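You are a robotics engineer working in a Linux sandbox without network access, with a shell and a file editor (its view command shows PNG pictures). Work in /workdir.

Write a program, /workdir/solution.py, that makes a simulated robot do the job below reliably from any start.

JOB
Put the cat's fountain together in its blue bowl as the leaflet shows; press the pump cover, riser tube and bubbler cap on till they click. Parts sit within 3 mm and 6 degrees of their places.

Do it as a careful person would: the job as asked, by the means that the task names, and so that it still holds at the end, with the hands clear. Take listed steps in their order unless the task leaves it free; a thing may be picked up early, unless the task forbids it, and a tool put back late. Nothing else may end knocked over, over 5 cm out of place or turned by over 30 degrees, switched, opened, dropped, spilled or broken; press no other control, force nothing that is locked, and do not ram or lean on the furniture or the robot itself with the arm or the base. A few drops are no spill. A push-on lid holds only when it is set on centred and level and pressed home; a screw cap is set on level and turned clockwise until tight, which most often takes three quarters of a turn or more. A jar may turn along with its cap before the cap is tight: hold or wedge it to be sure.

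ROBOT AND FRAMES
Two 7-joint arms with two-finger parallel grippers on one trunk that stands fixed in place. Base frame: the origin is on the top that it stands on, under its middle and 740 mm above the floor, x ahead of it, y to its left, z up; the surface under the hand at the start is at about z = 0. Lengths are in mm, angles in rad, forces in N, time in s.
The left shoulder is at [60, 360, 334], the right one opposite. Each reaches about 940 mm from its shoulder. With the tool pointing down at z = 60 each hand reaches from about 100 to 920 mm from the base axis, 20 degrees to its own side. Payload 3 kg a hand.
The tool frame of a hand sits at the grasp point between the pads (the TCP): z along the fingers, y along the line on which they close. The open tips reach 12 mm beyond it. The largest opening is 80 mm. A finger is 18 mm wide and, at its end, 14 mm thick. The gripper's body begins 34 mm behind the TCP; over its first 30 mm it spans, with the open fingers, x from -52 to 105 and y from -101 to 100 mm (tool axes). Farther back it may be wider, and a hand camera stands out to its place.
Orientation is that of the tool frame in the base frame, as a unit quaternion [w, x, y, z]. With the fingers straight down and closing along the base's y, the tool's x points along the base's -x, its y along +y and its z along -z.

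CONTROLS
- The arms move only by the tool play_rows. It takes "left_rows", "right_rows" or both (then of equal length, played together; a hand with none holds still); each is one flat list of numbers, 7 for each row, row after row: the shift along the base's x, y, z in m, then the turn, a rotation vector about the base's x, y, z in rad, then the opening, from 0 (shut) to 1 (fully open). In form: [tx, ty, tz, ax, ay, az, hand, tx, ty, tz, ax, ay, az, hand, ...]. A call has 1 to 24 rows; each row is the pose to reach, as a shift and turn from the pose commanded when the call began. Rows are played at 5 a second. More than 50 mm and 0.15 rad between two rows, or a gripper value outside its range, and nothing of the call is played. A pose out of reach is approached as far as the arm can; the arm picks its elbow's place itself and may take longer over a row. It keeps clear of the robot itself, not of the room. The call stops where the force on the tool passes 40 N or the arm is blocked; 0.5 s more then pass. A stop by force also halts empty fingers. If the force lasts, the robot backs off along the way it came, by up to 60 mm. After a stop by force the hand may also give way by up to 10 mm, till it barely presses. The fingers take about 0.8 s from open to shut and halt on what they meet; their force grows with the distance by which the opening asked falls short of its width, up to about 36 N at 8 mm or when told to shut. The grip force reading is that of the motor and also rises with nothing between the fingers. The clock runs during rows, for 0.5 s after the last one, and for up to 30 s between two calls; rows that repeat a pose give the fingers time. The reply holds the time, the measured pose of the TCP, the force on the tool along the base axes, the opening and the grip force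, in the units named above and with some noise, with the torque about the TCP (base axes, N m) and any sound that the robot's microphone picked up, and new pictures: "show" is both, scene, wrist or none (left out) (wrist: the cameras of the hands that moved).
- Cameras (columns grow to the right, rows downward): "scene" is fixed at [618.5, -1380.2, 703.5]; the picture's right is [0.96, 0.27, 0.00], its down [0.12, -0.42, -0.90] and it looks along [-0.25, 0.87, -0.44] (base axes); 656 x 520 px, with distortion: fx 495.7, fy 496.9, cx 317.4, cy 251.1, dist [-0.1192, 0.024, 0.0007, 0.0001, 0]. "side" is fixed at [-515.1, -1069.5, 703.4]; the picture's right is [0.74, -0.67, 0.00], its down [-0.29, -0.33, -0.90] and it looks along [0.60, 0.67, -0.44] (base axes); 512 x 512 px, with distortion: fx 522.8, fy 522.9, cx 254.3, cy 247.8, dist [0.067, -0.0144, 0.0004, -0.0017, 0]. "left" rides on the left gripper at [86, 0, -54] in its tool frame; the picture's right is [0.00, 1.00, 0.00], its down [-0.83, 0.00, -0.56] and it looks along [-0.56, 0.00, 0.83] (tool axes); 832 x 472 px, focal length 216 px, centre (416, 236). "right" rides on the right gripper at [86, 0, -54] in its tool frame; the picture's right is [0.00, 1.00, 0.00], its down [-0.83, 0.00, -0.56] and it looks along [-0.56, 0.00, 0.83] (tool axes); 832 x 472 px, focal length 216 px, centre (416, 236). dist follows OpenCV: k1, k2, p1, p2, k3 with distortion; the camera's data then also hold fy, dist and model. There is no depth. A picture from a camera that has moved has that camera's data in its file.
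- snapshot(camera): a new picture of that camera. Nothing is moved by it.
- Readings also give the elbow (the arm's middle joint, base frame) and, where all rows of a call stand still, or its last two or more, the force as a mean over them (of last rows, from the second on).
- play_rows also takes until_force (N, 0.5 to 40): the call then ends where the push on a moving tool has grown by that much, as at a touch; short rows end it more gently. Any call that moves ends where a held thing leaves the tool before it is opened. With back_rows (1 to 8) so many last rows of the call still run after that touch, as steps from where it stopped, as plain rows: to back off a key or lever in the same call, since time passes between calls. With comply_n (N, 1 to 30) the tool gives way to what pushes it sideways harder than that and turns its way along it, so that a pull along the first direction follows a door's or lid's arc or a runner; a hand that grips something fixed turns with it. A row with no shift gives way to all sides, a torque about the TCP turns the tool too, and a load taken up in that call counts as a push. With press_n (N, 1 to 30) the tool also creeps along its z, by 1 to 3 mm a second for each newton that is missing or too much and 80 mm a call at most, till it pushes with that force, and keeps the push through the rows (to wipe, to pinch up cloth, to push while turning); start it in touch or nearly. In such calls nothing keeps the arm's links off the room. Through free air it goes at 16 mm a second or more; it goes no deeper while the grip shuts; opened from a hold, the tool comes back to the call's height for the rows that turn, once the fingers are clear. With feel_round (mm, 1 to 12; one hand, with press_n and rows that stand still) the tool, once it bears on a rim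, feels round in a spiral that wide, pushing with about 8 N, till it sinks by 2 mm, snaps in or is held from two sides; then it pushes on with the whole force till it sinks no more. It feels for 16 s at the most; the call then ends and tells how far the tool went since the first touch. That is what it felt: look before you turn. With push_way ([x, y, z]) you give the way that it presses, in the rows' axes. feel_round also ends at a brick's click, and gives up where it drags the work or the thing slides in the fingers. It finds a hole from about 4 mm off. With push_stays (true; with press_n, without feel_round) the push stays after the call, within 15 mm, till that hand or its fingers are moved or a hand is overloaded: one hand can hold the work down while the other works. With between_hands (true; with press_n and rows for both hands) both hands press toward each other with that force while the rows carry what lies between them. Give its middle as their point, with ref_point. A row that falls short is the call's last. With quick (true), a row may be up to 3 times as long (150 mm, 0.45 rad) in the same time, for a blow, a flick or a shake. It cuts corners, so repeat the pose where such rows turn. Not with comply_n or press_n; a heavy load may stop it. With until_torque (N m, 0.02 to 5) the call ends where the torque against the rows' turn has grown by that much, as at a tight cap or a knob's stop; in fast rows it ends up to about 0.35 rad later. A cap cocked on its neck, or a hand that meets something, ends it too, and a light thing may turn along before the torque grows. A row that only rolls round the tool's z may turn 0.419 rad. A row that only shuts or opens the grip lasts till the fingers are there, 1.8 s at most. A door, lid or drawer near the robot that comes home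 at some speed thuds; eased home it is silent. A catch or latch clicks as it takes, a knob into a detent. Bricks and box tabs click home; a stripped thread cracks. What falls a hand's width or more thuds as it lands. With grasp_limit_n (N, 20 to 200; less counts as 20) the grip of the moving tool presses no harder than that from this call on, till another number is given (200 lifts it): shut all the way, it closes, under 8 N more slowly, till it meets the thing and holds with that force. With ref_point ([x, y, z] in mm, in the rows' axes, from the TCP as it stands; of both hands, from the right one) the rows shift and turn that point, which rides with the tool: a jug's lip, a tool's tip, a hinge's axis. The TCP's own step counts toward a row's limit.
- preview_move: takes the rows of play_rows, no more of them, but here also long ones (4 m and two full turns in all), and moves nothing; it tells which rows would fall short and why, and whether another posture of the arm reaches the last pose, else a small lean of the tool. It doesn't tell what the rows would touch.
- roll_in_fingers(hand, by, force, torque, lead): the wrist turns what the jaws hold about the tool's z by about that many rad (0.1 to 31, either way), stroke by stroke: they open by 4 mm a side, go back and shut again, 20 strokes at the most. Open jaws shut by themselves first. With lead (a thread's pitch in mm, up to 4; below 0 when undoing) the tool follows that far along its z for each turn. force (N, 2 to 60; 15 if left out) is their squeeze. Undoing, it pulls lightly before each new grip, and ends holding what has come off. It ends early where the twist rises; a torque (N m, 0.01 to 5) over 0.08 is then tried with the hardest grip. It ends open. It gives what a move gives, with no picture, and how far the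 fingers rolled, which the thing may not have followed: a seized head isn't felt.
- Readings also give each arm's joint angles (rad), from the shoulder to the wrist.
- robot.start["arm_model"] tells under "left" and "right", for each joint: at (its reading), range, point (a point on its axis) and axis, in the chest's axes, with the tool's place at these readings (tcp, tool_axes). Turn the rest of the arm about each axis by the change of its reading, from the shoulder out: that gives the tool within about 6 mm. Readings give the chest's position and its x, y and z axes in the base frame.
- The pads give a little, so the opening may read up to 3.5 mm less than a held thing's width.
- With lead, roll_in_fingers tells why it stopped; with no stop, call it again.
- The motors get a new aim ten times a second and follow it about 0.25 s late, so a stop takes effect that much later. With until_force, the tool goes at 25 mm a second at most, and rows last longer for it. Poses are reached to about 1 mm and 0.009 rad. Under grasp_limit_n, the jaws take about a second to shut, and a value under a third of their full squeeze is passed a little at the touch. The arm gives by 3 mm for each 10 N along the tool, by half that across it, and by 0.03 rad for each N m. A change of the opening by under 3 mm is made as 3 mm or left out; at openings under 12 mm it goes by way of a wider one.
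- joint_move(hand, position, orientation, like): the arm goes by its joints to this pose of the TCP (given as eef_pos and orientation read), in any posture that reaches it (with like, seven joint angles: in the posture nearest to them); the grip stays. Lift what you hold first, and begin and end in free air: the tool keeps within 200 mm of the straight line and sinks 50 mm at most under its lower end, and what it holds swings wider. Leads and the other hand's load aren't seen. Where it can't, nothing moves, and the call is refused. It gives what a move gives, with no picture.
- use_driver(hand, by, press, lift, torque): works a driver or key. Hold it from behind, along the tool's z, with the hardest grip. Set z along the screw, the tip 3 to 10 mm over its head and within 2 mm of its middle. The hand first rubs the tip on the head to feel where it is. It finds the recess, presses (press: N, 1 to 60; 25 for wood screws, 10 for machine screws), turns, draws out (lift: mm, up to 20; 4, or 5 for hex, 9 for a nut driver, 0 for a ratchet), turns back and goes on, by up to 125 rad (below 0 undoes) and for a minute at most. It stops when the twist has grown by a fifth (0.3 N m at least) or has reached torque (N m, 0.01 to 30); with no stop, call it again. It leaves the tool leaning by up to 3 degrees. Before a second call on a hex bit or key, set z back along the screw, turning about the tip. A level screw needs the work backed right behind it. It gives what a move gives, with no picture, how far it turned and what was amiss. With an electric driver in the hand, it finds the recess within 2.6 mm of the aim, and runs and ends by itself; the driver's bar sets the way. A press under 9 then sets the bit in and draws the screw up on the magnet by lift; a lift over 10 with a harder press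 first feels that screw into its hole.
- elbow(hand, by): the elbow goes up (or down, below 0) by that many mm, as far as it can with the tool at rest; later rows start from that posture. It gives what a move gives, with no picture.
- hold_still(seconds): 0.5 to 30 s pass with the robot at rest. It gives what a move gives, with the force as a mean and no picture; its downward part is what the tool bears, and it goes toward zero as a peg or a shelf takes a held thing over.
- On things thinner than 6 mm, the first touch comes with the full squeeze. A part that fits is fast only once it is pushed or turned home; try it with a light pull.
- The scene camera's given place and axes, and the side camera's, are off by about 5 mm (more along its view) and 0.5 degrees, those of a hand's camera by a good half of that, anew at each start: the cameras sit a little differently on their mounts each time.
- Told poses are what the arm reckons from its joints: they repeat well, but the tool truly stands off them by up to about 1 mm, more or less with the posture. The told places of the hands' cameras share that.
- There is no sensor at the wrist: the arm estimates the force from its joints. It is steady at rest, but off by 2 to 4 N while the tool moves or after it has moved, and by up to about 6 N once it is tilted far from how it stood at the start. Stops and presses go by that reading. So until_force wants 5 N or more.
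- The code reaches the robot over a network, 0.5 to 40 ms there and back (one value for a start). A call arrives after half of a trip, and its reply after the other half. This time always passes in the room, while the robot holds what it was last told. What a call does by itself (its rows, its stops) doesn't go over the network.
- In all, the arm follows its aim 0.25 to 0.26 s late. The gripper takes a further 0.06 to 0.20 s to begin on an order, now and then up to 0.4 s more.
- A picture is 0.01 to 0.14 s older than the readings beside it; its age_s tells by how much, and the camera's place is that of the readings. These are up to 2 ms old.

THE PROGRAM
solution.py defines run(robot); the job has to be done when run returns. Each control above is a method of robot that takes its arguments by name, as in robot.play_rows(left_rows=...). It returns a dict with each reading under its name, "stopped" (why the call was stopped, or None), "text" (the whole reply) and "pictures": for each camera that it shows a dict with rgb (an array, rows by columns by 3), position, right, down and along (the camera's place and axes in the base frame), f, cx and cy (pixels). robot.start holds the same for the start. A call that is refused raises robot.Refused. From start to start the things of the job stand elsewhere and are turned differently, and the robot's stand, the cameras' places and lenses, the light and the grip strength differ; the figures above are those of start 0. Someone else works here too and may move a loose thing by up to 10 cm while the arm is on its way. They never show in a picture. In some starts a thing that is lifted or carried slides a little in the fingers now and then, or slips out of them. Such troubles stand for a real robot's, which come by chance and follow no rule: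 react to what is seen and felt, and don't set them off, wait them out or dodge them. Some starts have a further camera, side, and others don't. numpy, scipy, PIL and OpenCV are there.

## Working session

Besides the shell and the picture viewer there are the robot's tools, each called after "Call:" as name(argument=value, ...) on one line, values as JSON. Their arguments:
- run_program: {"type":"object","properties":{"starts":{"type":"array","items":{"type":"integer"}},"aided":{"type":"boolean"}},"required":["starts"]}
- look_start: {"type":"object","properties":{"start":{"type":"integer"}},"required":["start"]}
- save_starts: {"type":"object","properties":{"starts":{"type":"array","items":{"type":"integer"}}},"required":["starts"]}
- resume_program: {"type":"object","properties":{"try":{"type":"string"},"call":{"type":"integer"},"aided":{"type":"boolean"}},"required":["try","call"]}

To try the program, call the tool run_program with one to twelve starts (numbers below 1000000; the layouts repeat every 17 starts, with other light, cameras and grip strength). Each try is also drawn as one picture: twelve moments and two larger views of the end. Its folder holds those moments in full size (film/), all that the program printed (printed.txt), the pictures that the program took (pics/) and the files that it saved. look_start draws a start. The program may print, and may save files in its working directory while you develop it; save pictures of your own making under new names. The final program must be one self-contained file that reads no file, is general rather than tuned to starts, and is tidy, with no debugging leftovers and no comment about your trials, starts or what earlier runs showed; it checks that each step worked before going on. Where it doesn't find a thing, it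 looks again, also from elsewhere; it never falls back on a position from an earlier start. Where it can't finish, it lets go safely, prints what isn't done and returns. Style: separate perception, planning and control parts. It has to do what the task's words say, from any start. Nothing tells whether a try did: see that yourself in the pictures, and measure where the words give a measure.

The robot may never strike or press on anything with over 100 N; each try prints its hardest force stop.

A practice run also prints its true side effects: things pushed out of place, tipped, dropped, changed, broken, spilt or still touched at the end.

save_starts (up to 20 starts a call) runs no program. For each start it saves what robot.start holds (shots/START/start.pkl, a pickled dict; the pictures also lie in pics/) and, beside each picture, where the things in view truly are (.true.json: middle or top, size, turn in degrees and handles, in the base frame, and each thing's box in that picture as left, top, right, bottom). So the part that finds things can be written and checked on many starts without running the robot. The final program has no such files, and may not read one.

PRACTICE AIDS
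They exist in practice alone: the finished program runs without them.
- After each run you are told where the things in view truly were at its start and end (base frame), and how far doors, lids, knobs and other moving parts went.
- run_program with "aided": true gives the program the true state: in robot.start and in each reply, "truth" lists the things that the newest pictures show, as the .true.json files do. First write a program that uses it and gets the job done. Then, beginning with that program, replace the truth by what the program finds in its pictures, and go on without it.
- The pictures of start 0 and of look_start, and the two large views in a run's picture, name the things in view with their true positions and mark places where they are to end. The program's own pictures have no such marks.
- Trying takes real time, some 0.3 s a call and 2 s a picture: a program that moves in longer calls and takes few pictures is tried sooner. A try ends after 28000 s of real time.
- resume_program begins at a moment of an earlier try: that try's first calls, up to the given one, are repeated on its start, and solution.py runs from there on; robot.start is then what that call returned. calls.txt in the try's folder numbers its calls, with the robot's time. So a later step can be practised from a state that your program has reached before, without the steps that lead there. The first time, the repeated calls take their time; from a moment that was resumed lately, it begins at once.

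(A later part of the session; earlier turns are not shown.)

```bash
cd /workdir && cat src/a_head.py src/b_shape.py src/c1_view.py
```

```text
"""Assemble the cat fountain in its bowl, in the order of the leaflet.

The right arm does the work and sees with its hand camera.  The file has five parts:
the catalogue of parts, perception, planning, control, and the job that ties them together.
Lengths are in mm, angles in rad and forces in N, in the base frame unless said otherwise.
"""
import re
from collections import Counter
from dataclasses import dataclass, field, replace
from functools import cached_property
from itertools import islice, product

import cv2
import numpy as np
from scipy.ndimage import gaussian_filter, maximum_filter, minimum_filter
from scipy.optimize import least_squares
from scipy.sparse.csgraph import dijkstra
from scipy.spatial.transform import Rotation

UP = np.array([0.0, 0.0, 1.0])


class Trouble(Exception):
    """A step did not go as it should."""


def turn_about(axis, angle):
    """Rotation matrices about x, y or z (axis 0, 1, 2) for an angle or an array of angles."""
    angle = np.asarray(angle, float)
    i, j = (axis + 1) % 3, (axis + 2) % 3
    matrix = np.zeros(angle.shape + (3, 3))
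    matrix[..., axis, axis] = 1.0
    matrix[..., i, i] = matrix[..., j, j] = np.cos(angle)
    matrix[..., j, i] = np.sin(angle)
    matrix[..., i, j] = -np.sin(angle)
    return matrix


def unit(vectors):
    return vectors / np.maximum(np.linalg.norm(vectors, axis=-1, keepdims=True), 1e-9)


def apart(points, place):
    """Level distance."""
    return np.linalg.norm((points - place)[..., :2], axis=-1)


def circle(radius, height, count=8):
    return turn_about(2, np.linspace(0, 2 * np.pi, count, endpoint=False)) @ (radius, 0, height)


def box_edges(low, high, spacing):
    """Points along the edges of a box."""
    ticks = [np.linspace(a, b, int((b - a) / spacing) + 2) for a, b in zip(low, high)]
    points = np.stack(np.meshgrid(*ticks), -1).reshape(-1, 3)
    on_face = np.isclose(points, low) | np.isclose(points, high)
    return points[on_face.sum(1) >= 2]


@dataclass(frozen=True, eq=False)
class Pose:
    """A frame: its origin, and its axes as the columns of a matrix."""
    at: np.ndarray
    axes: np.ndarray = field(default_factory=lambda: np.eye(3))

    def to_outer(self, points):
        return np.asarray(points, float) @ self.axes.T + self.at

    def to_inner(self, points):
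        return (np.asarray(points, float) - self.at) @ self.axes

    def carrying(self, inner):
        """The outer pose of a frame that is given in this one."""
        return Pose(self.to_outer(inner.at), self.axes @ inner.axes)

    def inverse(self):
        return Pose(-self.at @ self.axes, self.axes.T)

    def shifted(self, shift):
        return Pose(self.at + shift, self.axes)

    def moved(self, shift, turn):
        """Shifted, and turned about its own origin by a rotation vector, in outer axes."""
        return Pose(self.at + shift, Rotation.from_rotvec(turn).as_matrix() @ self.axes)

    def step_to(self, other):
        """The shift and the rotation vector that lead to another pose."""
        return other.at - self.at, Rotation.from_matrix(other.axes @ self.axes.T).as_rotvec()

    def line_to(self, other, spacing):
        """Poses along the straight way to another pose, without this one."""
        shift, turn = self.step_to(other)
        count = int(max(np.linalg.norm(shift) / spacing, np.linalg.norm(turn) / 0.12)) + 1
        return [self.moved(shift * k / count, turn * k / count) for k in range(1, count + 1)]


def tool_axes(heading, lean=0.0, roll=0.0):
    """Axes of a tool that points down, with its camera looking along the heading.

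    A positive lean swings the fingers towards the heading and lowers the camera;
    the roll then raises one end of the gripper's body.
    """
    return turn_about(2, heading) @ turn_about(1, np.pi - lean) @ turn_about(0, roll)


def heading_of(axes):
    """The heading of a tool, as tool_axes takes it."""
    return np.arctan2(-axes[0, 1], axes[1, 1])


def yaw_of(pose):
    """The heading of an upright frame."""
    return np.arctan2(pose.axes[1, 0], pose.axes[0, 0])


def upright(at, heading=0.0):
    return Pose(np.array(at, float), turn_about(2, heading))


# ======================================================================================
# The parts
# ======================================================================================

FULL_OPENING = 80.0
FINGER_TIP = 11.0
FINGER_HALF_WIDTH = 9.0
CAMERA_AT = np.array([86.0, 0.0, -54.0])
CAMERA_ALONG = np.array([-0.56, 0.0, 0.83])
FINGER_BOXES = [((-9, 0, -6), (9, 14, FINGER_TIP)), ((-9, 8, -14), (9, 20, -6)), ((-10, 11, -36), (10, 26, -14))]


class Shape:
    """A solid of revolution, given by the (radius, height) corners of its section."""
    CELL = 0.25
    period = 0.0

    def __init__(self, *corners):
        self.body = self
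        self.corners = np.array(corners, float)
        self.radius, self.height = self.corners.max(axis=0)
        cells = np.round(self.corners / self.CELL).astype(np.int32) + (0, 1)
        section = cv2.fillPoly(np.zeros(cells.max(axis=0)[::-1] + 2, np.uint8), [cells], 1)
        self.section = cv2.erode(section, np.ones((3, 3))) > 0

    def contains(self, points):
        rows, columns = self.section.shape
        out = np.hypot(points[..., 0], points[..., 1]) / self.CELL + 0.5
        up = points[..., 2] / self.CELL + 1.5
        return self.section[np.clip(up, 0, rows - 1).astype(int), np.minimum(out, columns - 1).astype(int)]

    def edges(self, eye, spacing):
        """Points on the creases and on the contour as seen from the eye, and their tangents."""
        points, tangents = [], []
        for (r, z), (next_r, next_z) in zip(self.corners, np.roll(self.corners, -1, axis=0)):
            if r == 0:
                continue
            angles = np.linspace(0, 2 * np.pi, int(np.clip(6.3 * r / spacing, 8, 120)), endpoint=False)
            points.append(turn_about(2, angles) @ (r, 0, z))
            tangents.append(turn_about(2, angles)[:, :, 1])
            count = int(abs(next_z - z) / spacing)
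            if count == 0:
                continue
            side = np.array([next_r - r, 0, next_z - z])
            cosine = (r + (eye[2] - z) * side[0] / side[2]) / max(np.hypot(*eye[:2]), 1e-6)
            if abs(cosine) < 1:
                line = (r, 0, z) + side * (np.arange(count)[:, None] + 0.5) / count
                for turn in turn_about(2, np.arctan2(eye[1], eye[0]) + np.arccos(cosine) * np.array([1, -1])):
                    points.append(line @ turn.T)
                    tangents.append(np.tile(turn @ unit(side), (count, 1)))
        return np.vstack(points), np.vstack(tangents)


class Block:
    """A box between two corners."""

    def __init__(self, low, high):
        self.low, self.high = np.array(low, float), np.array(high, float)

    def contains(self, points):
        return ((points > self.low + 0.2) & (points < self.high - 0.2)).all(-1)

    def edges(self, eye, spacing):
        points = box_edges(self.low, self.high, spacing)
        along = ~(np.isclose(points, self.low) | np.isclose(points, self.high))
        return points[along.any(1)], along[along.any(1)].astype(float)


class Holes:
    """Small round holes in a level face."""

    def __init__(self, radius, centres):
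        self.radius, self.centres = radius, np.array(centres, float)

    def contains(self, points):
        return np.zeros(points.shape[:-1], bool)

    def edges(self, eye, spacing):
        turns = turn_about(2, np.linspace(0, 2 * np.pi, int(np.clip(9 * self.radius / spacing, 4, 12)), endpoint=False))
        points = self.centres[:, None] + turns @ (self.radius, 0, 0)
        return points.reshape(-1, 3), np.tile(turns[:, :, 1], (len(self.centres), 1))


class Compound:
    """A round body with features that repeat about its axis."""

    def __init__(self, body, repeats, features):
        self.body, self.radius, self.height = body, body.radius, body.height
        self.period = 2 * np.pi / repeats
        self.members = [(body, upright((0, 0, 0)))] + [
            (shape, upright((0, 0, 0), self.period * k).carrying(pose))
            for shape, pose in features for k in range(repeats)]

    def contains(self, points):
        return np.any([shape.contains(pose.to_inner(points)) for shape, pose in self.members], axis=0)

    def edges(self, eye, spacing):
        found = [(pose, *shape.edges(pose.to_inner(eye), spacing)) for shape, pose in self.members]
        return (np.vstack([pose.to_outer(points) for pose, points, _ in found]),
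                np.vstack([tangents @ pose.axes.T for pose, _, tangents in found]))


class Squashed:
    """A round shape that is narrowed to a width along its y."""
    period = 0.0

    def __init__(self, shape, width):
        self.body, self.shape, self.radius, self.height = self, shape, shape.radius, shape.height
        self.scale = np.array([1, min(width / 2 / shape.radius, 1), 1])

    def contains(self, points):
        return self.shape.contains(points / self.scale)

    def edges(self, eye, spacing):
        points, tangents = self.shape.edges(eye / self.scale, spacing)
        return points * self.scale, unit(tangents * self.scale)


def ring(inner, outer, bottom, top):
    return Shape((inner, bottom), (outer, bottom), (outer, top), (inner, top))


# Colours, against the white of the gripper: the middle and the spread of
# log(red / green), log(blue / green) and log(brightness).
WOOD = (0.31, -0.28, -0.9), (0.11, 0.13, 0.9)
BLUE = (-0.38, 0.20, -0.9), (0.15, 0.10, 0.7)
BLACK = (0.02, -0.02, -1.7), (0.09, 0.09, 0.45)
GREY = (0.01, 0.00, -0.75), (0.07, 0.07, 0.45)
WHITE = (0.03, -0.05, -0.3), (0.07, 0.08, 0.45)
STEEL = (0.03, -0.05, -0.5), (0.07, 0.08, 0.8)
GREEN = (-0.60, -0.08, -0.8), (0.25, 0.10, 0.6)
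PINK = (0.47, 0.16, -0.5), (0.16, 0.09, 0.7)
YELLOW = (0.14, -1.00, -0.5), (0.10, 0.30, 0.5)


@dataclass(frozen=True, eq=False)
class Kind:
    """What a thing looks like; bulk lists the (radius, top) of the cylinders that cover it."""
    name: str
    colour: tuple
    shape: Shape
    bulk: tuple

    @property
    def wide(self):
        return self.shape.radius > 60

    @property
    def size(self):
        """How far it reaches from its middle, whichever way it lies."""
        return max(self.shape.radius, self.shape.height / 2)

    def centred(self, middle, heading, tilt):
        """Its pose with its middle at a point and its top tilted towards a heading."""
        axes = turn_about(2, heading) @ turn_about(1, tilt)
        return Pose(middle - self.shape.height / 2 * axes[:, 2], axes)

    def middle_height(self, tilt):
        """How high its middle is above its lowest point."""
        radii, heights = self.shape.body.corners.T
        return ((self.shape.height / 2 - heights) * np.cos(tilt) + radii * abs(np.sin(tilt))).max()

    def resting(self, spot, heading, tilt):
        """Its pose when it rests on a spot."""
        return self.centred(spot + self.middle_height(tilt) * UP, heading, tilt)


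@dataclass(frozen=True, eq=False)
class Part(Kind):
    """A part of the fountain: how it is held, and where it ends in the bowl."""
    width: float          # between the pads
    tips: float           # height of the fingers' lowest point over its foot
    entry: float          # height of its foot over the table where the fit begins
    seat: float           # height of its foot over the table when it is home
    guide: Kind           # the fitted thing that shows where it goes
    leans: tuple = (0,)   # of the tool, in degrees, in the order of choice
    rests: tuple = (0, 90, 180)  # the tilts at which it can come to rest, in degrees
    face: tuple = None    # the colour of its top, where that tells which way is up
    clicks: bool = False
    soft: bool = False

    @property
    def opening(self):
        return self.width + 12

    @property
    def rise(self):
        """How far above its grip the fingers are well clear of it."""
        return max(22.0, self.shape.height - self.tips + 12)

    @property
    def tipping_angle(self):
        radii, heights = self.shape.body.corners.T
        return np.arctan2(radii[heights == 0].max(), self.shape.height / 2)

    def grip(self, lean):
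        """The pose of the tool in the part's frame, for a lean in degrees."""
        lean = np.radians(lean)
        reach = FINGER_TIP * np.cos(lean) + FINGER_HALF_WIDTH * abs(np.sin(lean))
        return Pose((self.tips + reach) * UP, tool_axes(0.0, lean))

    def side_grip(self, lean, share, depth):
        """A grip from any side, for a lean in rad: some share up the part's wall, with its axis beyond the TCP."""
        radii, heights = self.shape.body.corners.T
        wall, axes = heights[np.abs(radii - self.width / 2) < 0.6], tool_axes(0.0, lean)
        return Pose((wall.min() + share * np.ptp(wall)) * UP - depth * axes[:, 2], axes)

    def slight_grip(self, lean, reach):
        """A high, leaning grip in which the fingers reach only so far past the part's axis."""
        lean = np.radians(lean)
        sine, cosine = abs(np.sin(lean)), np.cos(lean)
        back = FINGER_TIP * sine + FINGER_HALF_WIDTH * cosine - reach
        lowest = self.tips + 3 - max(2 * FINGER_HALF_WIDTH * cosine - reach, 0) * sine / cosine
        return Pose(np.array([-back * np.sign(lean), 0, lowest + FINGER_TIP * cosine + FINGER_HALF_WIDTH * sine]),
                    tool_axes(0.0, lean))


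@dataclass(frozen=True, eq=False)
class Thing:
    """A thing at a pose; support is the share of its edges that the pictures bore out."""
    kind: Kind
    pose: Pose
    support: float = 1.0

    @property
    def middle(self):
        return self.pose.to_outer(self.kind.shape.height / 2 * UP)

    @property
    def tilt(self):
        return np.arccos(np.clip(self.pose.axes[2, 2], -1, 1))

    @property
    def fallen(self):
        return self.tilt > 0.5

    @property
    def spot(self):
        """The place under its middle on which it rests."""
        return self.middle - self.kind.middle_height(self.tilt) * UP

    def shifted(self, shift):
        return replace(self, pose=self.pose.shifted(shift))

    def stood_at(self, height):
        """The same thing, exactly upright and with its foot at a height."""
        return replace(self, pose=upright((*self.pose.at[:2], height), yaw_of(self.pose)))

    def overlaps(self, other):
        return apart(self.middle, other.middle) < self.kind.shape.radius + other.kind.shape.radius - 6


BOWL = Kind("bowl", BLUE,
            Shape((0, 0), (86, 0), (92, 10), (92, 57.6), (90.4, 60), (88.4, 60), (86.8, 58.8), (86.8, 36.2),
                  (77.8, 36.2), (77.8, 6.2), (19.5, 6.2), (19.5, 12.2), (17.3, 12.2), (16.4, 11), (16.4, 6.2),
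                  (0, 6.2)),
            bulk=((92, 60),))
RIM_GRIP = Pose(np.array([0.0, 89.4, 57.0]), tool_axes(0.0))
RIM_OPENING = 18.0
STAND = Kind("impeller stand", WHITE, Shape((0, 0), (19, 0), (19, 4), (9, 4), (9, 11), (6.3, 11), (6.3, 4), (0, 4)),
             bulk=((19, 4), (9, 11)))
IN_STAND = upright((0, 0, 4))
WELL_AT = upright((55, 0, 0))
WELL_HOLES = Holes(2.7, [(0, 0, 3), *circle(12, 3, 6)])
RIB = Block((34, -1.2, 3), (85.5, 1.2, 6))
VANE = Block((2.6, -0.6, 18.2), (9.5, 0.6, 26.8))

MOTOR = Part("pump motor", BLACK,
             Shape((0, 0), (15, 0), (16, 1), (16, 18), (12.6, 18), (12.6, 21), (11.5, 22), (6.6, 22), (5.5, 20.8),
                   (5.5, 5.5), (0, 5.5)),
             bulk=((16, 22),), width=32, tips=11, entry=12, seat=6, guide=BOWL)
IMPELLER = Part("impeller", WHITE,
                Compound(Shape((0, 0), (5, 0), (5, 16.6), (9.3, 16.6), (9.3, 18.2), (2.7, 18.2), (2.7, 26.8),
                               (0, 26.8)), 6, [(VANE, upright((0, 0, 0)))]),
                bulk=((9.5, 27),), width=19, tips=18.5, entry=28, seat=11.5, guide=MOTOR,
                leans=(0, 10, 15), rests=(0, 75, 90, 180))
COVER = Part("pump cover", GREY,
             Shape((13, 0), (16, 0), (16, 18), (15, 19), (6, 19), (6, 28), (5, 29), (3.9, 29), (3.9, 17), (13, 17)),
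             bulk=((16, 19), (6, 29)), width=32, tips=5, entry=28, seat=24, guide=MOTOR,
             rests=(0, 90, 135, 180), clicks=True)
FOAM = Part("foam sleeve", BLACK, ring(20, 27.5, 0, 26),
            bulk=((27.5, 26),), width=55, tips=13, entry=12, seat=6, guide=BOWL,
            leans=(0, -10), rests=(0, 90), soft=True)
RISER = Part("riser tube", WHITE,
             Shape((6, 0), (9, 0), (9, 62), (6.3, 62.4), (6.3, 69), (5.3, 70), (3.7, 70), (3.7, 10)),
             bulk=((9, 70),), width=18, tips=33, entry=53, seat=43, guide=COVER, clicks=True)
HOLDER = Part("filter holder", WHITE,
              Compound(Shape((17.4, 0), (86.5, 0), (86.5, 3), (21.1, 3), (21.1, 22), (17.4, 22)), 2,
                       [(ring(20.6, 24, 3, 9.5), WELL_AT), (WELL_HOLES, WELL_AT),
                        (RIB, upright((0, 0, 0), np.pi / 3)), (RIB, upright((0, 0, 0), -np.pi / 3))]),
              bulk=((86.5, 10), (21, 22)), width=42, tips=11.5, entry=60, seat=36, guide=BOWL,
              leans=(-47, -52), rests=(0,))
CARTRIDGE = Part("charcoal cartridge", GREEN, Shape((0, 0), (19, 0), (20, 1), (20, 14.6), (17.3, 16), (0, 16)),
                 bulk=((20, 16),), width=40, tips=8.8, entry=46, seat=39, guide=HOLDER,
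                 leans=(15, 10, 20, 0), face=WHITE)
DISC = Part("drinking disc", STEEL,
            Shape((9.4, 0), (17, 0), (17, 3), (84, 3), (81, 6), (14, 6), (14, 22), (9.4, 22)),
            bulk=((84, 6), (14, 22)), width=28, tips=8, entry=105, seat=54, guide=RISER,
            leans=(-47, -52), rests=(0,))
CUP = Part("spout cup", PINK, Shape((9.4, 0), (14.4, 0), (27, 17.3), (27, 28), (12, 22.6), (12, 28), (9.4, 28)),
           bulk=((27, 28),), width=54, tips=12, entry=105, seat=76, guide=DISC,
           leans=(0, -10, 10), rests=(0, 54, 90, 180))
CAP = Part("bubbler cap", YELLOW, Shape((6.5, 0), (12, 0), (12, 12.3), (8, 16), (0, 16), (0, 10), (6.5, 10)),
           bulk=((12, 16),), width=24, tips=2.5, entry=113, seat=105, guide=CUP, clicks=True)
STEPS = [MOTOR, IMPELLER, COVER, FOAM, RISER, HOLDER, CARTRIDGE, CARTRIDGE, DISC, CUP, CAP]


# ======================================================================================
# Perception
# ======================================================================================

def sample(image, pixels):
    """Values of an image at an array of (column, row) places."""
    flat = pixels.reshape(-1, 2).astype(np.float32)
    padded = np.vstack([flat, np.zeros((-len(flat) % 1000, 2), np.float32)]).reshape(-1, 1000, 2)
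    values = cv2.remap(image, padded, None, cv2.INTER_CUBIC, borderMode=cv2.BORDER_REPLICATE)
    return values.reshape(-1, image.shape[2])[:len(flat)].reshape(pixels.shape[:-1] + (-1,))


class View:
    """One picture of a hand camera, with the state of the hand that took it."""
    LAST_FREE_ROW = 412
    GRIPPER_BODY = np.s_[-30:-8, 250:-250]

    def __init__(self, picture, tool, opening, mount):
        axes = np.column_stack([picture["right"], picture["down"], picture["along"]])
        self.told = Pose(np.array(picture["position"], float), Rotation.from_matrix(axes).as_matrix())
        self.mount_at(mount)
        self.tool, self.opening = tool, opening
        self.focal, self.centre = picture["f"], np.array([picture["cx"], picture["cy"]]) - 0.5
        self.rgb = picture["rgb"].astype(np.float32)
        self.light = self.rgb ** 2
        smooth = cv2.GaussianBlur(self.rgb, (0, 0), 0.7)
        across, down = cv2.Sobel(smooth, -1, 1, 0) / 8, cv2.Sobel(smooth, -1, 0, 1) / 8
        energy = (across ** 2 + down ** 2).sum(-1)
        doubled_angle = ((across + 1j * down) ** 2).sum(-1)
        self.edge_field = (doubled_angle / (energy + 0.6 * cv2.blur(energy, (5, 5)) + 6)).astype(np.complex64)

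    def mount_at(self, mount):
        """Place the camera by its true pose in its told one."""
        self.camera = self.told.carrying(mount)

    @cached_property
    def tint(self):
        """For each pixel, its colour as the catalogue gives colours."""
        smooth = cv2.GaussianBlur(self.rgb, (0, 0), 0.8) + 8
        red, green, blue = np.log(smooth / np.median(smooth[self.GRIPPER_BODY], axis=(0, 1))).transpose(2, 0, 1)
        return np.dstack([red - green, blue - green, (red + green + blue) / 3])

    def likeness(self, colour):
        """For each pixel, how near it comes to a colour: from 0 to 1."""
        middle, spread = np.float32(colour)
        return np.exp(-0.5 * (((self.tint - middle) / spread) ** 2).sum(-1))

    @cached_property
    def ground(self):
        """For each pixel, how much it looks like the table or the bowl."""
        return np.maximum(self.likeness(WOOD), self.likeness(BLUE))

    def novelty(self, earlier_views):
        """For each pixel, how much it differs from an earlier picture from the same place, if any: from 0 to 1."""
        earlier = next((view for view in earlier_views if np.linalg.norm(view.camera.at - self.camera.at) < 8), None)
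        if not earlier:
            return np.zeros(self.rgb.shape[:2])
        pixels = np.dstack(np.indices(self.rgb.shape[:2])[::-1])
        rays = np.dstack([(pixels - self.centre) / self.focal, np.ones(pixels.shape[:2])])
        change = self.tint - sample(earlier.tint, earlier.project(self.camera.to_outer(rays * self.camera.at[2])))
        change -= np.median(change, axis=(0, 1))
        return minimum_filter(1 - np.exp(-((change / np.float32((0.15, 0.15, 0.2))) ** 2).sum(-1)), 3)

    def read(self, image, pixels):
        """The values of an image of the picture's size at the nearest pixels."""
        columns = np.clip(pixels[..., 0] + 0.5, 0, image.shape[1] - 1).astype(int)
        rows = np.clip(pixels[..., 1] + 0.5, 0, image.shape[0] - 1).astype(int)
        return image[rows, columns]

    def mean_round(self, image, places, offsets):
        """For each place, the mean of an image at some points round it."""
        return self.read(image, self.project(places[..., None, :] + offsets)).mean(-1)

    def pixels(self, points_in_camera):
        return points_in_camera[..., :2] / np.maximum(points_in_camera[..., 2:], 1) * self.focal + self.centre

    def project(self, points):
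        return self.pixels(self.camera.to_inner(points))

    def in_frame(self, pixels):
        return ((pixels > 3) & (pixels < (self.rgb.shape[1] - 4, self.LAST_FREE_ROW))).all(-1)

    def in_sight(self, points, solids=()):
        """Which points are in the picture, hidden neither by the fingers nor by any (shape, pose)."""
        seen = self.in_frame(self.project(points))
        ranges = np.linalg.norm(points - self.camera.at, axis=1)
        rays = (points - self.camera.at) / ranges[:, None]
        eye, slopes = self.tool.to_inner(self.camera.at), rays @ self.tool.axes + 1e-9
        for low, high in FINGER_BOXES:
            box = np.array([low, high]) + (0, self.opening / 2, 0) + [[-1.5], [1.5]]
            for corners in (box, box * (1, -1, 1)):
                crossings = (corners[:, None] - eye) / slopes
                seen &= crossings.min(0).max(1) > np.minimum(crossings.max(0).min(1), ranges)
        for shape, pose in solids:
            size = np.hypot(shape.radius, shape.height / 2)
            middle = pose.to_outer(shape.height / 2 * UP) - self.camera.at
            near = seen & (np.linalg.norm(np.cross(rays, middle), axis=1) < size)
            steps = np.minimum((rays[near] @ middle)[:, None] + np.arange(-size, size, 1.0), ranges[near, None] - 0.3)
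            along = np.float32(rays[near] @ pose.axes)[:, None] * np.maximum(steps, 0, dtype=np.float32)[..., None]
            seen[near] = ~shape.contains(np.float32(pose.to_inner(self.camera.at)) + along).any(1)
        return seen

    def edges_of(self, shape, pose, others=(), spacing=3.0):
        """The visible edge points of a shape, some pixels apart, and their tangents; in its frame."""
        eye = pose.to_inner(self.camera.at)
        points, tangents = shape.edges(eye, spacing * np.linalg.norm(eye) / self.focal)
        solids = [(shape, pose)] + [(other.kind.shape.body, other.pose) for other in others]
        seen = self.in_sight(pose.to_outer(points), solids)
        return points[seen], tangents[seen]

    def normals(self, points, tangents):
        """The pixels of edge points, and the direction across the edge there."""
        pixels = self.project(points)
        along = unit(self.project(points + 0.1 * tangents) - pixels)
        return pixels, along[:, ::-1] * (1, -1)

    def edge_match(self, pixels, normals):
        """How well the picture has edges at these pixels, across these normals: from -1 to 1."""
        return (self.read(self.edge_field, pixels) * (normals @ (1, -1j)) ** 2).real

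    def nearest_edges(self, pixels, normals, reach):
        """How far along each normal the likeliest edge lies, and how distinct it is (0 to 1)."""
        offsets = np.arange(-reach - 1, reach + 1.01, 0.25)
        line = pixels[:, None] + normals[:, None] * offsets[:, None]
        light = sum(sample(self.light, line + k * normals[:, None, ::-1] * (1, -1)) for k in (-1, 0, 1)) / 3
        level = np.sqrt(np.maximum(light, 1)).mean(axis=1, keepdims=True)
        contrast = np.linalg.norm((light[:, 4:] - light[:, :-4]) / (2 * level + 10), axis=-1)
        before, peak, after = contrast[:, :-2], contrast[:, 1:-1], contrast[:, 2:]
        offsets = offsets[3:-3]
        merit = peak * ((peak > before) & (peak >= after)) * np.exp(-(offsets / reach) ** 2)
        best = np.arange(len(pixels)), merit.argmax(1)
        nudge = (after - before)[best] / np.maximum(2 * (2 * peak - before - after)[best], 1e-6)
        distinct = peak[best] ** 2 / (peak[best] ** 2 + 50) * (merit[best] > 0)
        return offsets[best[1]] + 0.25 * np.clip(nudge, -1, 1), distinct
```

```bash
cd /workdir && cat src/c2_fit.py src/c3_survey.py
```

```text
def nudged(pose, change):
    """A pose after a shift (mm) and a turn (hundredths of a rad) in its own axes."""
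    return pose.carrying(Pose(change[:3], Rotation.from_rotvec(change[3:] / 100).as_matrix()))


def best_shift(views, shape, pose, spans, others):
    """The pose, shifted along the base's axes to where the shape's edges match best, and that match."""
    nearest = min(np.linalg.norm(pose.at - view.camera.at) / view.focal for view in views)
    volume = np.prod([2 * span for span in spans if span])
    step = max(1.2 * nearest, (volume / 6000) ** (1 / np.count_nonzero(spans)))
    ticks = [step * np.arange(-int(span / step), int(span / step) + 1) for span in spans]
    shifts = np.stack(np.meshgrid(*ticks), -1).reshape(-1, 3)
    total, count = np.zeros(len(shifts)), 20
    for view in views:
        points, tangents = view.edges_of(shape, pose, others, spacing=4.0)
        every = len(points) // 250 + 1
        points, tangents = pose.to_outer(points[::every]), tangents[::every] @ pose.axes.T
        moved = np.float32(view.camera.to_inner(points)) + np.float32(shifts @ view.camera.axes)[:, None]
        total += view.edge_match(view.pixels(moved), view.normals(points, tangents)[1]).sum(axis=1)
        count += len(points)
    return pose.shifted(shifts[total.argmax()]), total.max() / count


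def best_turn(views, shape, pose):
    """The pose, turned about its own axis to where the shape's features match best."""
    turns = turn_about(2, np.arange(0, shape.period, 0.6 / shape.radius))
    total = np.zeros(len(turns))
    for view in views:
        points, tangents = shape.edges(pose.to_inner(view.camera.at), 2.0 + shape.radius / 50)
        for k, turn in enumerate(turns):
            turned = pose.to_outer(points @ turn.T)
            pixels, normals = view.normals(turned, tangents @ (pose.axes @ turn).T)
            total[k] += view.edge_match(pixels, normals)[view.in_sight(turned)].sum()
    return Pose(pose.at, pose.axes @ turns[total.argmax()])


def settle(views, shape, place, spread, others=(), reaches=(3.0, 2.0, 1.5)):
    """Fit numbers so that the edges of a shape lie on those in the pictures.

    place(numbers, view) gives the poses of the camera and of the shape.  The numbers start at
    zero, with the given spread.  Returns them, and the share of edge points that fit.
    """
    numbers, stiffness = np.zeros(len(spread)), np.diag(np.maximum(spread, 1e-3) ** -2.0)
    for reach in reaches:
        found = []
        for view in views:
            view.camera, pose = place(numbers, view)
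            points, tangents = view.edges_of(shape, pose, others, spacing=2.0)
            if len(points) < 12:
                continue
            pixels, normals = view.normals(pose.to_outer(points), tangents @ pose.axes.T)
            tries = [place(numbers + step, view) for step in 0.01 * np.eye(len(spread))]
            moved = np.array([view.pixels(camera.to_inner(pose.to_outer(points))) for camera, pose in tries])
            found.append((((moved - pixels) * normals).sum(-1).T / 0.01, *view.nearest_edges(pixels, normals, reach)))
        if not found:
            return numbers, 0.0
        slopes, offsets, weights = map(np.concatenate, zip(*found))
        change = np.zeros(len(spread))
        for _ in range(6):
            trust = weights / (1 + (4 * (slopes @ change - offsets) / reach) ** 2)
            change = np.linalg.solve(slopes.T @ (slopes * trust[:, None]) + stiffness,
                                     slopes.T @ (trust * offsets) - stiffness @ numbers)
        numbers = numbers + change
    return numbers, float((weights * (np.abs(slopes @ change - offsets) < 0.7)).sum() / (len(weights) + 4))


def sight(views, guess, spans, spread, others=(), any_turn=False):
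    """Search for a thing round its guessed pose, then fit it closely.

    spans is how far to search along the base's axes; spread is the trust in the outcome
    of that search: three shifts and two tilts, along and about those axes.
    """
    shape, pose = guess.kind.shape, guess.pose
    if any(spans):
        pose, _ = best_shift(views, shape.body if any_turn else shape, pose, spans, others)
    if any_turn and shape.period:
        pose, _ = best_shift(views, shape, best_turn(views, shape, pose), (2, 2, 0), others)

    def placed(numbers):
        spin = numbers[5] * pose.axes[:, 2]
        return pose.moved(numbers[:3], (np.r_[numbers[3:5], 0] + spin) / 100)

    numbers, support = settle(views, shape, lambda numbers, view: (view.camera, placed(numbers)),
                              np.r_[spread, 10 if shape.period else 0], others)
    return Thing(guess.kind, placed(numbers), support)


def calibrate(views, bowl):
    """The camera's true pose in its told one, and the bowl, from several views of the empty bowl."""
    loosely = [sight([view], bowl, (12, 12, 9), (3, 3, 3, 2, 2)).pose for view in views]
    marks = np.array([(0, 0, 6), (0, 0, 60)])
    spread = np.array([3, 3, 4, 0.6, 0.6, 0.6, 10, 10])

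    def place(numbers, view):
        return nudged(view.told, numbers[:6]), bowl.pose.shifted(np.r_[numbers[6:], 0])

    def misfit(numbers):
        gaps = [camera.to_inner(pose.to_outer(marks)) - view.camera.to_inner(seen.to_outer(marks))
                for view, seen in zip(views, loosely) for camera, pose in [place(numbers, view)]]
        return np.r_[np.ravel(gaps) / 0.4, numbers / spread]

    rough = least_squares(misfit, np.zeros(8), loss="soft_l1").x
    fine, support = settle(views, BOWL.shape, lambda numbers, view: place(rough + numbers, view), spread / 5)
    return nudged(Pose(np.zeros(3)), (rough + fine)[:6]), Thing(BOWL, place(rough + fine, views[0])[1], support)


STANDING = (2, 2, 0.2, 0, 0)
LEVEL = (2, 2, 1, 0, 0)
ADRIFT = (2, 2, 2, 3, 3)
TUMBLED = (2, 2, 2, 10, 10)
GLIMPSED, SEEN = 0.29, 0.42


def borne_out(thing):
    """Whether a fit is good enough to believe; the black motor shows its edges only faintly."""
    return thing.support > (0.34 if thing.kind is MOTOR else SEEN)


def measurable(view, thing, others):
    """Whether enough of a thing should show in a picture to measure it."""
    return len(view.edges_of(thing.kind.shape, thing.pose, others, spacing=2.0)[0]) > (130 if thing.kind.wide else 70)


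def track(view, guess, others, spans=(7, 7, 9), spread=ADRIFT, any_turn=False):
    """Fit a thing where it was last seen, unless it fits clearly better somewhere near."""
    near, far = (sight([view], guess, reach, spread, others, any_turn) for reach in ((0, 0, 0), spans))
    return far if far.support > near.support + 0.06 else near


def shown(view, image, points, things):
    """The mean of an image at those points that no thing hides, or 0."""
    seen = view.in_sight(points, [(thing.kind.shape.body, thing.pose) for thing in things])
    return view.read(image, view.project(points[seen])).sum() / max(seen.sum(), 1)


def has_its_colour(view, thing, others):
    part, corners = thing.kind, thing.kind.shape.body.corners
    points = np.vstack([circle(radius, z) for radius, z in (corners + np.roll(corners, 2, axis=0)) / 2])
    likeness = np.maximum(view.likeness(part.colour), view.likeness(part.face or part.colour))
    return shown(view, np.sqrt(likeness), thing.pose.to_outer(points), others) > 0.3


def outline_match(view, thing, others):
    """How well the outline of a thing covers just what stands out from the ground near it: from 0 to 1."""
    eye, disc = view.camera.at, np.vstack([circle(k / 11, 0, 5 * k) for k in range(1, 12)])
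    facing = Rotation.align_vectors(thing.middle - eye, UP)[0]
    points = eye + 1.4 * (thing.middle - eye + facing.apply(disc) * (1.5 * thing.kind.size + 4))
    small = [(other.kind.shape.body, other.pose) for other in others if not other.kind.wide]
    points = points[view.in_sight(points, small)]
    inside, pixels = ~view.in_sight(points, [(thing.kind.shape, thing.pose)]), view.project(points)
    if inside.all():
        return 0.0
    tints = view.read(view.tint, pixels)
    usual = np.exp(-0.5 * (((tints - np.median(tints[~inside], axis=0)) / (0.09, 0.09, 0.5)) ** 2).sum(-1))
    stands_out = np.clip(1.5 - 3 * np.maximum(usual, view.read(view.ground, pixels)), 0, 1)
    return stands_out[inside].sum() / (np.maximum(stands_out, inside).sum() + 1)


def right_way_round(views, thing):
    """A thing whose ends differ mainly in colour, end for end if the pictures have it so."""
    part = thing.kind
    turned = replace(thing, pose=thing.pose.carrying(Pose(part.shape.height * UP, turn_about(0, np.pi))))
    face = circle(part.shape.radius / 2, part.shape.height + 1)

    def face_seen(way):
        points = way.pose.to_outer(face)
        return sum(shown(view, np.sqrt(view.likeness(part.face)) - 0.35, points, [way]) for view in views)

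    return max(thing, turned, key=face_seen)


def merit(views, thing, others):
    """How well the pictures bear out a pose.  The tops of the parts have more edges to miss than their undersides."""
    outline = np.mean([outline_match(view, thing, others) for view in views])
    return thing.support + 0.6 * outline + 0.1 * (not thing.fallen)


def polished(views, fit, others):
    """A fit after small turns about its middle, as far as they help."""
    half = fit.kind.shape.height / 2 * UP
    for angle in (0.13, 0.13, 0.06):
        turns = Rotation.from_rotvec(circle(angle, 0, 4)).as_matrix()
        tries = [replace(fit, pose=fit.pose.carrying(Pose(half - turn @ half, turn))) for turn in turns]
        fit = max(fit, *(sight(views, guess, (2, 2, 2), TUMBLED, others) for guess in tries),
                  key=lambda found: found.support)
    return fit


def best_fit(views, part, guesses, spans, others):
    """The best fit near any of some guessed poses that has the part's colour: (merit, thing)."""
    def best_first(things):
        return sorted(things, key=lambda thing: -merit(views, thing, others))

    rough = [Thing(part, *best_shift(views, part.shape.body, pose, spans, others)) for pose in guesses]
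    rough.sort(key=lambda guess: -guess.support)
    fits = [sight(views, guess, (3, 3, 5), TUMBLED, others, any_turn=True)
            for guess in rough[:5] + best_first(rough[5:40])[:6]]
    fits = [fit for fit in fits if fit.support > GLIMPSED and any(has_its_colour(view, fit, others) for view in views)]
    fits = best_first(polished(views, fit, others) for fit in best_first(fits)[:4])
    return (merit(views, fits[0], others), fits[0]) if fits else (0.0, None)


def middle_by_colour(views, part, place):
    """The point near a place, at any height, at which the pictures show a patch of a part's colour and size."""
    points = place * (1, 1, 0) + np.mgrid[-40:41:4, -40:41:4, 8:130:4].reshape(3, -1).T
    scores = np.zeros(len(points))
    for view in views:
        image = np.sqrt(view.likeness(part.colour)) * (1 - view.ground)
        facing = Rotation.align_vectors(place - view.camera.at, UP)[0]
        for share, weight in ((0.4, 1), (0.8, 1), (1.35, -1)):
            scores += weight * view.mean_round(image, points, facing.apply(circle(share * part.size, 0)))
    return points[scores.argmax()]


def likeliest_rest(views, guess, others):
    """A part that rests near a guess, on a level face or else perched on something; or None."""
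    part, span = guess.kind, 12 + min(guess.kind.size, 40) / 2

    def slants(tilts, spacing):
        return [(heading, tilt) for tilt in tilts
                for heading in np.linspace(0, 2 * np.pi, int(2 * np.pi * np.sin(tilt) / spacing) + 1, endpoint=False)]

    level = [part.resting(guess.spot, *slant) for slant in slants(np.radians(part.rests), 4.5 / part.size)]
    score, best = best_fit(views, part, [guess.pose, *level], (span, span, 0), others)
    crowded = any(apart(other.middle, guess.spot) < other.kind.shape.radius + 2 * part.size for other in others)
    if score < 1.0 and crowded and len(views) > 1:
        middle, step = middle_by_colour(views, part, guess.spot), 7 / part.size
        tilts = np.arange(0, max(np.radians(part.rests[-1]), 0.45), step)
        perched = [part.centred(middle, *slant) for slant in slants(tilts, step)]
        other_score, other = best_fit(views, part, perched, (span / 2,) * 3, others)
        if other_score > max(score + 0.1, 0.85):
            score, best = other_score, other
    if not best or (best.support < 0.52 and score < 1.0):
        return None
    return right_way_round(views, best) if part.face else best


def agreed(fits, within=5):
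    """Of the fits to single pictures, the best pair that tells the same place, as one thing."""
    def backing(fit):
        return max((other.support for other in fits
                    if other is not fit and np.linalg.norm(other.middle - fit.middle) < within), default=0.0)

    best = max(fits, key=lambda fit: fit.support + 0.9 * backing(fit))
    return replace(best, support=(best.support + backing(best)) / 2)


def lacking(kinds, things):
    return list((Counter(kinds) - Counter(thing.kind for thing in things)).elements())


class Survey:
    """Finds things on the table in several pictures from above."""
    STEP = 5.0
    FOUND = 0.5
    SURE = 0.7

    def __init__(self, views, foot, leaflet_x=None):
        self.views = views
        eyes = np.array([view.camera.at[:2] for view in views])
        ticks = [np.arange(low, high, self.STEP) for low, high in zip(eyes.min(0) - 240, eyes.max(0) + 260)]
        self.places = np.stack(np.meshgrid(*ticks, [0.0], indexing="ij"), -1)[:, :, 0]
        self.seen = [view.in_sight(self.places.reshape(-1, 3)).reshape(self.places.shape[:2]) for view in views]
        self.bare = self._map([view.likeness(WOOD) for view in views]) > 0.3
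        self.leaflet_x = leaflet_x or self._paper_edge(foot[0] + 200)
        self.room = np.minimum(apart(self.places, foot) - 65, self.leaflet_x - self.places[..., 0])

    def _paper_edge(self, beyond):
        """The x short of which the table is free of the leaflet, which stands across it."""
        paper = ~self.bare & (self._map([view.likeness(WHITE) for view in self.views]) > 0.3)
        long_edge = minimum_filter(paper & (self.places[..., 0] > beyond), (1, int(230 / self.STEP)), mode="constant")
        return self.places[long_edge, 0].min(initial=self.places[-1, 0, 0]) - 2 * self.STEP

    def _map(self, images):
        """For each place on the table, the highest value in the pictures that show it."""
        values = [view.read(image, view.project(self.places)) for view, image in zip(self.views, images)]
        return np.multiply(values, self.seen).max(axis=0)

    def unexplained(self, known):
        """The places where the table is not seen bare, though no known thing hides it."""
        places = self.places[~self.bare]
        for thing in known:
            places = places[apart(places, thing.middle) > thing.kind.shape.radius + thing.kind.shape.height / 2]
        return places

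    def _nearest_views(self, place, known):
        """The three nearest views, those with a free line of sight first."""
        solids = [(other.kind.shape.body, other.pose) for other in known]
        return sorted(self.views, key=lambda view: np.linalg.norm(view.camera.at - place)
                      - 400 * view.in_sight(place + circle(15, 8), solids).mean())[:3]

    def check(self, guess, known, span=3.0):
        """What the nearest pictures make of a thing that is thought to be near a place."""
        return agreed([sight([view], guess, (span, span, 0), (2, 2, 0, 0, 0), known, True)
                       for view in self._nearest_views(guess.pose.at, known)])

    def _peaks(self, kind, known, places, scores):
        """The free places that score highest in the three best views: (score, place), the best first."""
        radius = kind.shape.radius
        scores = np.sort(np.multiply(scores, self.seen), axis=0)
        scores = gaussian_filter(scores[-3:].mean(axis=0), radius / 4 / self.STEP) * (self.room > radius - 5)
        for other in known:
            scores *= apart(places, other.middle) > other.kind.shape.radius + radius - 12
        peaks = (scores == maximum_filter(scores, int(3 + radius / 4))) & (scores > 0.2 * scores.max())
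        return sorted(zip(scores[peaks], places[peaks]), key=lambda peak: -peak[0])[:14]

    def _upright_peaks(self, kind, known):
        """Places that have a kind's colour, with wood or bowl round it."""
        inside = np.vstack([circle(radius - 2.5, share * top, 6) for radius, top in kind.bulk for share in (0.2, 0.8)])
        outside = circle(kind.shape.radius + 14, 0)
        return self._peaks(kind, known, self.places, [
            view.mean_round(view.likeness(kind.colour), self.places, inside)
            * (0.25 + view.mean_round(view.ground, self.places, outside)) for view in self.views])

    def traces(self, kind, known, earlier_views, clutter):
        """Places on the table or on something wide that have a kind's colour, above all if it is new there.

        Where the earlier pictures showed clutter, only what is new counts.
        """
        places, core = self.places.copy(), min(kind.shape.radius, kind.shape.height / 2)
        for other in known:
            if other.kind.wide:
                on_it = apart(places, other.middle) < other.kind.shape.radius - 5
                places[on_it, 2] = np.maximum(places[on_it, 2], other.pose.at[2] + 5)
        inside = np.vstack([circle(0.6 * kind.size, core, 6), circle(0.3 * kind.size, 1.4 * core, 3)])
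        changes = [(view, view.novelty(earlier_views)) for view in self.views]
        images = [np.sqrt(view.likeness(kind.colour)) * (0.05 + change) * (1 - view.ground) for view, change in changes]
        scores = [view.mean_round(image, places, inside) for view, image in zip(self.views, images)]
        small = [other for other in known if not other.kind.wide]
        return [place for _, place in self._peaks(kind, small, places, scores)
                if apart(clutter, place).min(initial=np.inf) > 8
                or max(shown(view, change, place + inside, []) for view, change in changes) > 0.2]

    def find_bowl(self):
        """The bowl or None, as well as a camera that is not yet calibrated tells."""
        for _, place in self._upright_peaks(BOWL, [])[:3]:
            seen = agreed([sight([view], Thing(BOWL, upright(place)), (24, 24, 9), (3, 3, 3, 2, 2))
                           for view in self._nearest_views(place, [])], 14)
            if seen.support > SEEN:
                return Thing(BOWL, upright(seen.pose.at * (1, 1, 0)), seen.support)
        return None

    def _candidates(self, kind, known, wanted):
        """Upright things of a kind that the pictures bear out, each with its merit."""
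        found = []
        for score, place in self._upright_peaks(kind, known):
            thing = self.check(Thing(kind, upright(place)), known, 9 + kind.shape.radius / 3)
            if GLIMPSED < thing.support < self.SURE:
                thing = max(thing, self.check(thing, known), key=lambda fit: fit.support)
            if thing.support > self.FOUND:
                found.append((thing.support + 0.5 * min(score, 0.5), thing))
            if sum(other.support > self.SURE for _, other in found) >= wanted:
                break
        return found

    def inventory(self, kinds, expected, fitted, unsure=None):
        """The loose things of these kinds: those that are still where expected, and upright ones found anew.

        The unsure kind may have fallen, and is not looked for on the table, as these pictures could mistake its way up.
        """
        found = [thing for thing in expected if self.check(thing, fitted).support > self.FOUND]
        missing = lacking(kinds, found)
        found += self.find([kind for kind in missing if kind not in (IMPELLER, unsure)], fitted + found)
        if IMPELLER in missing:
            in_stands = [self.check(Thing(IMPELLER, thing.pose.carrying(IN_STAND)), fitted + [thing], 0)
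                         for thing in found if thing.kind is STAND]
            found += [thing for thing in in_stands if thing.support > self.FOUND]
        return found

    def find(self, kinds, known):
        """As many as can be found of the listed kinds of thing, the large ones first."""
        found, missing = [], list(kinds)
        for wide in (True, False):
            group = [kind for kind in dict.fromkeys(kinds) if kind.wide == wide]
            offers = [offer for kind in group for offer in self._candidates(kind, known + found, kinds.count(kind))]
            for _, thing in sorted(offers, key=lambda offer: -offer[0]):
                if thing.kind in missing and not any(thing.overlaps(other) for other in found):
                    found.append(thing)
                    missing.remove(thing.kind)
        return found
```

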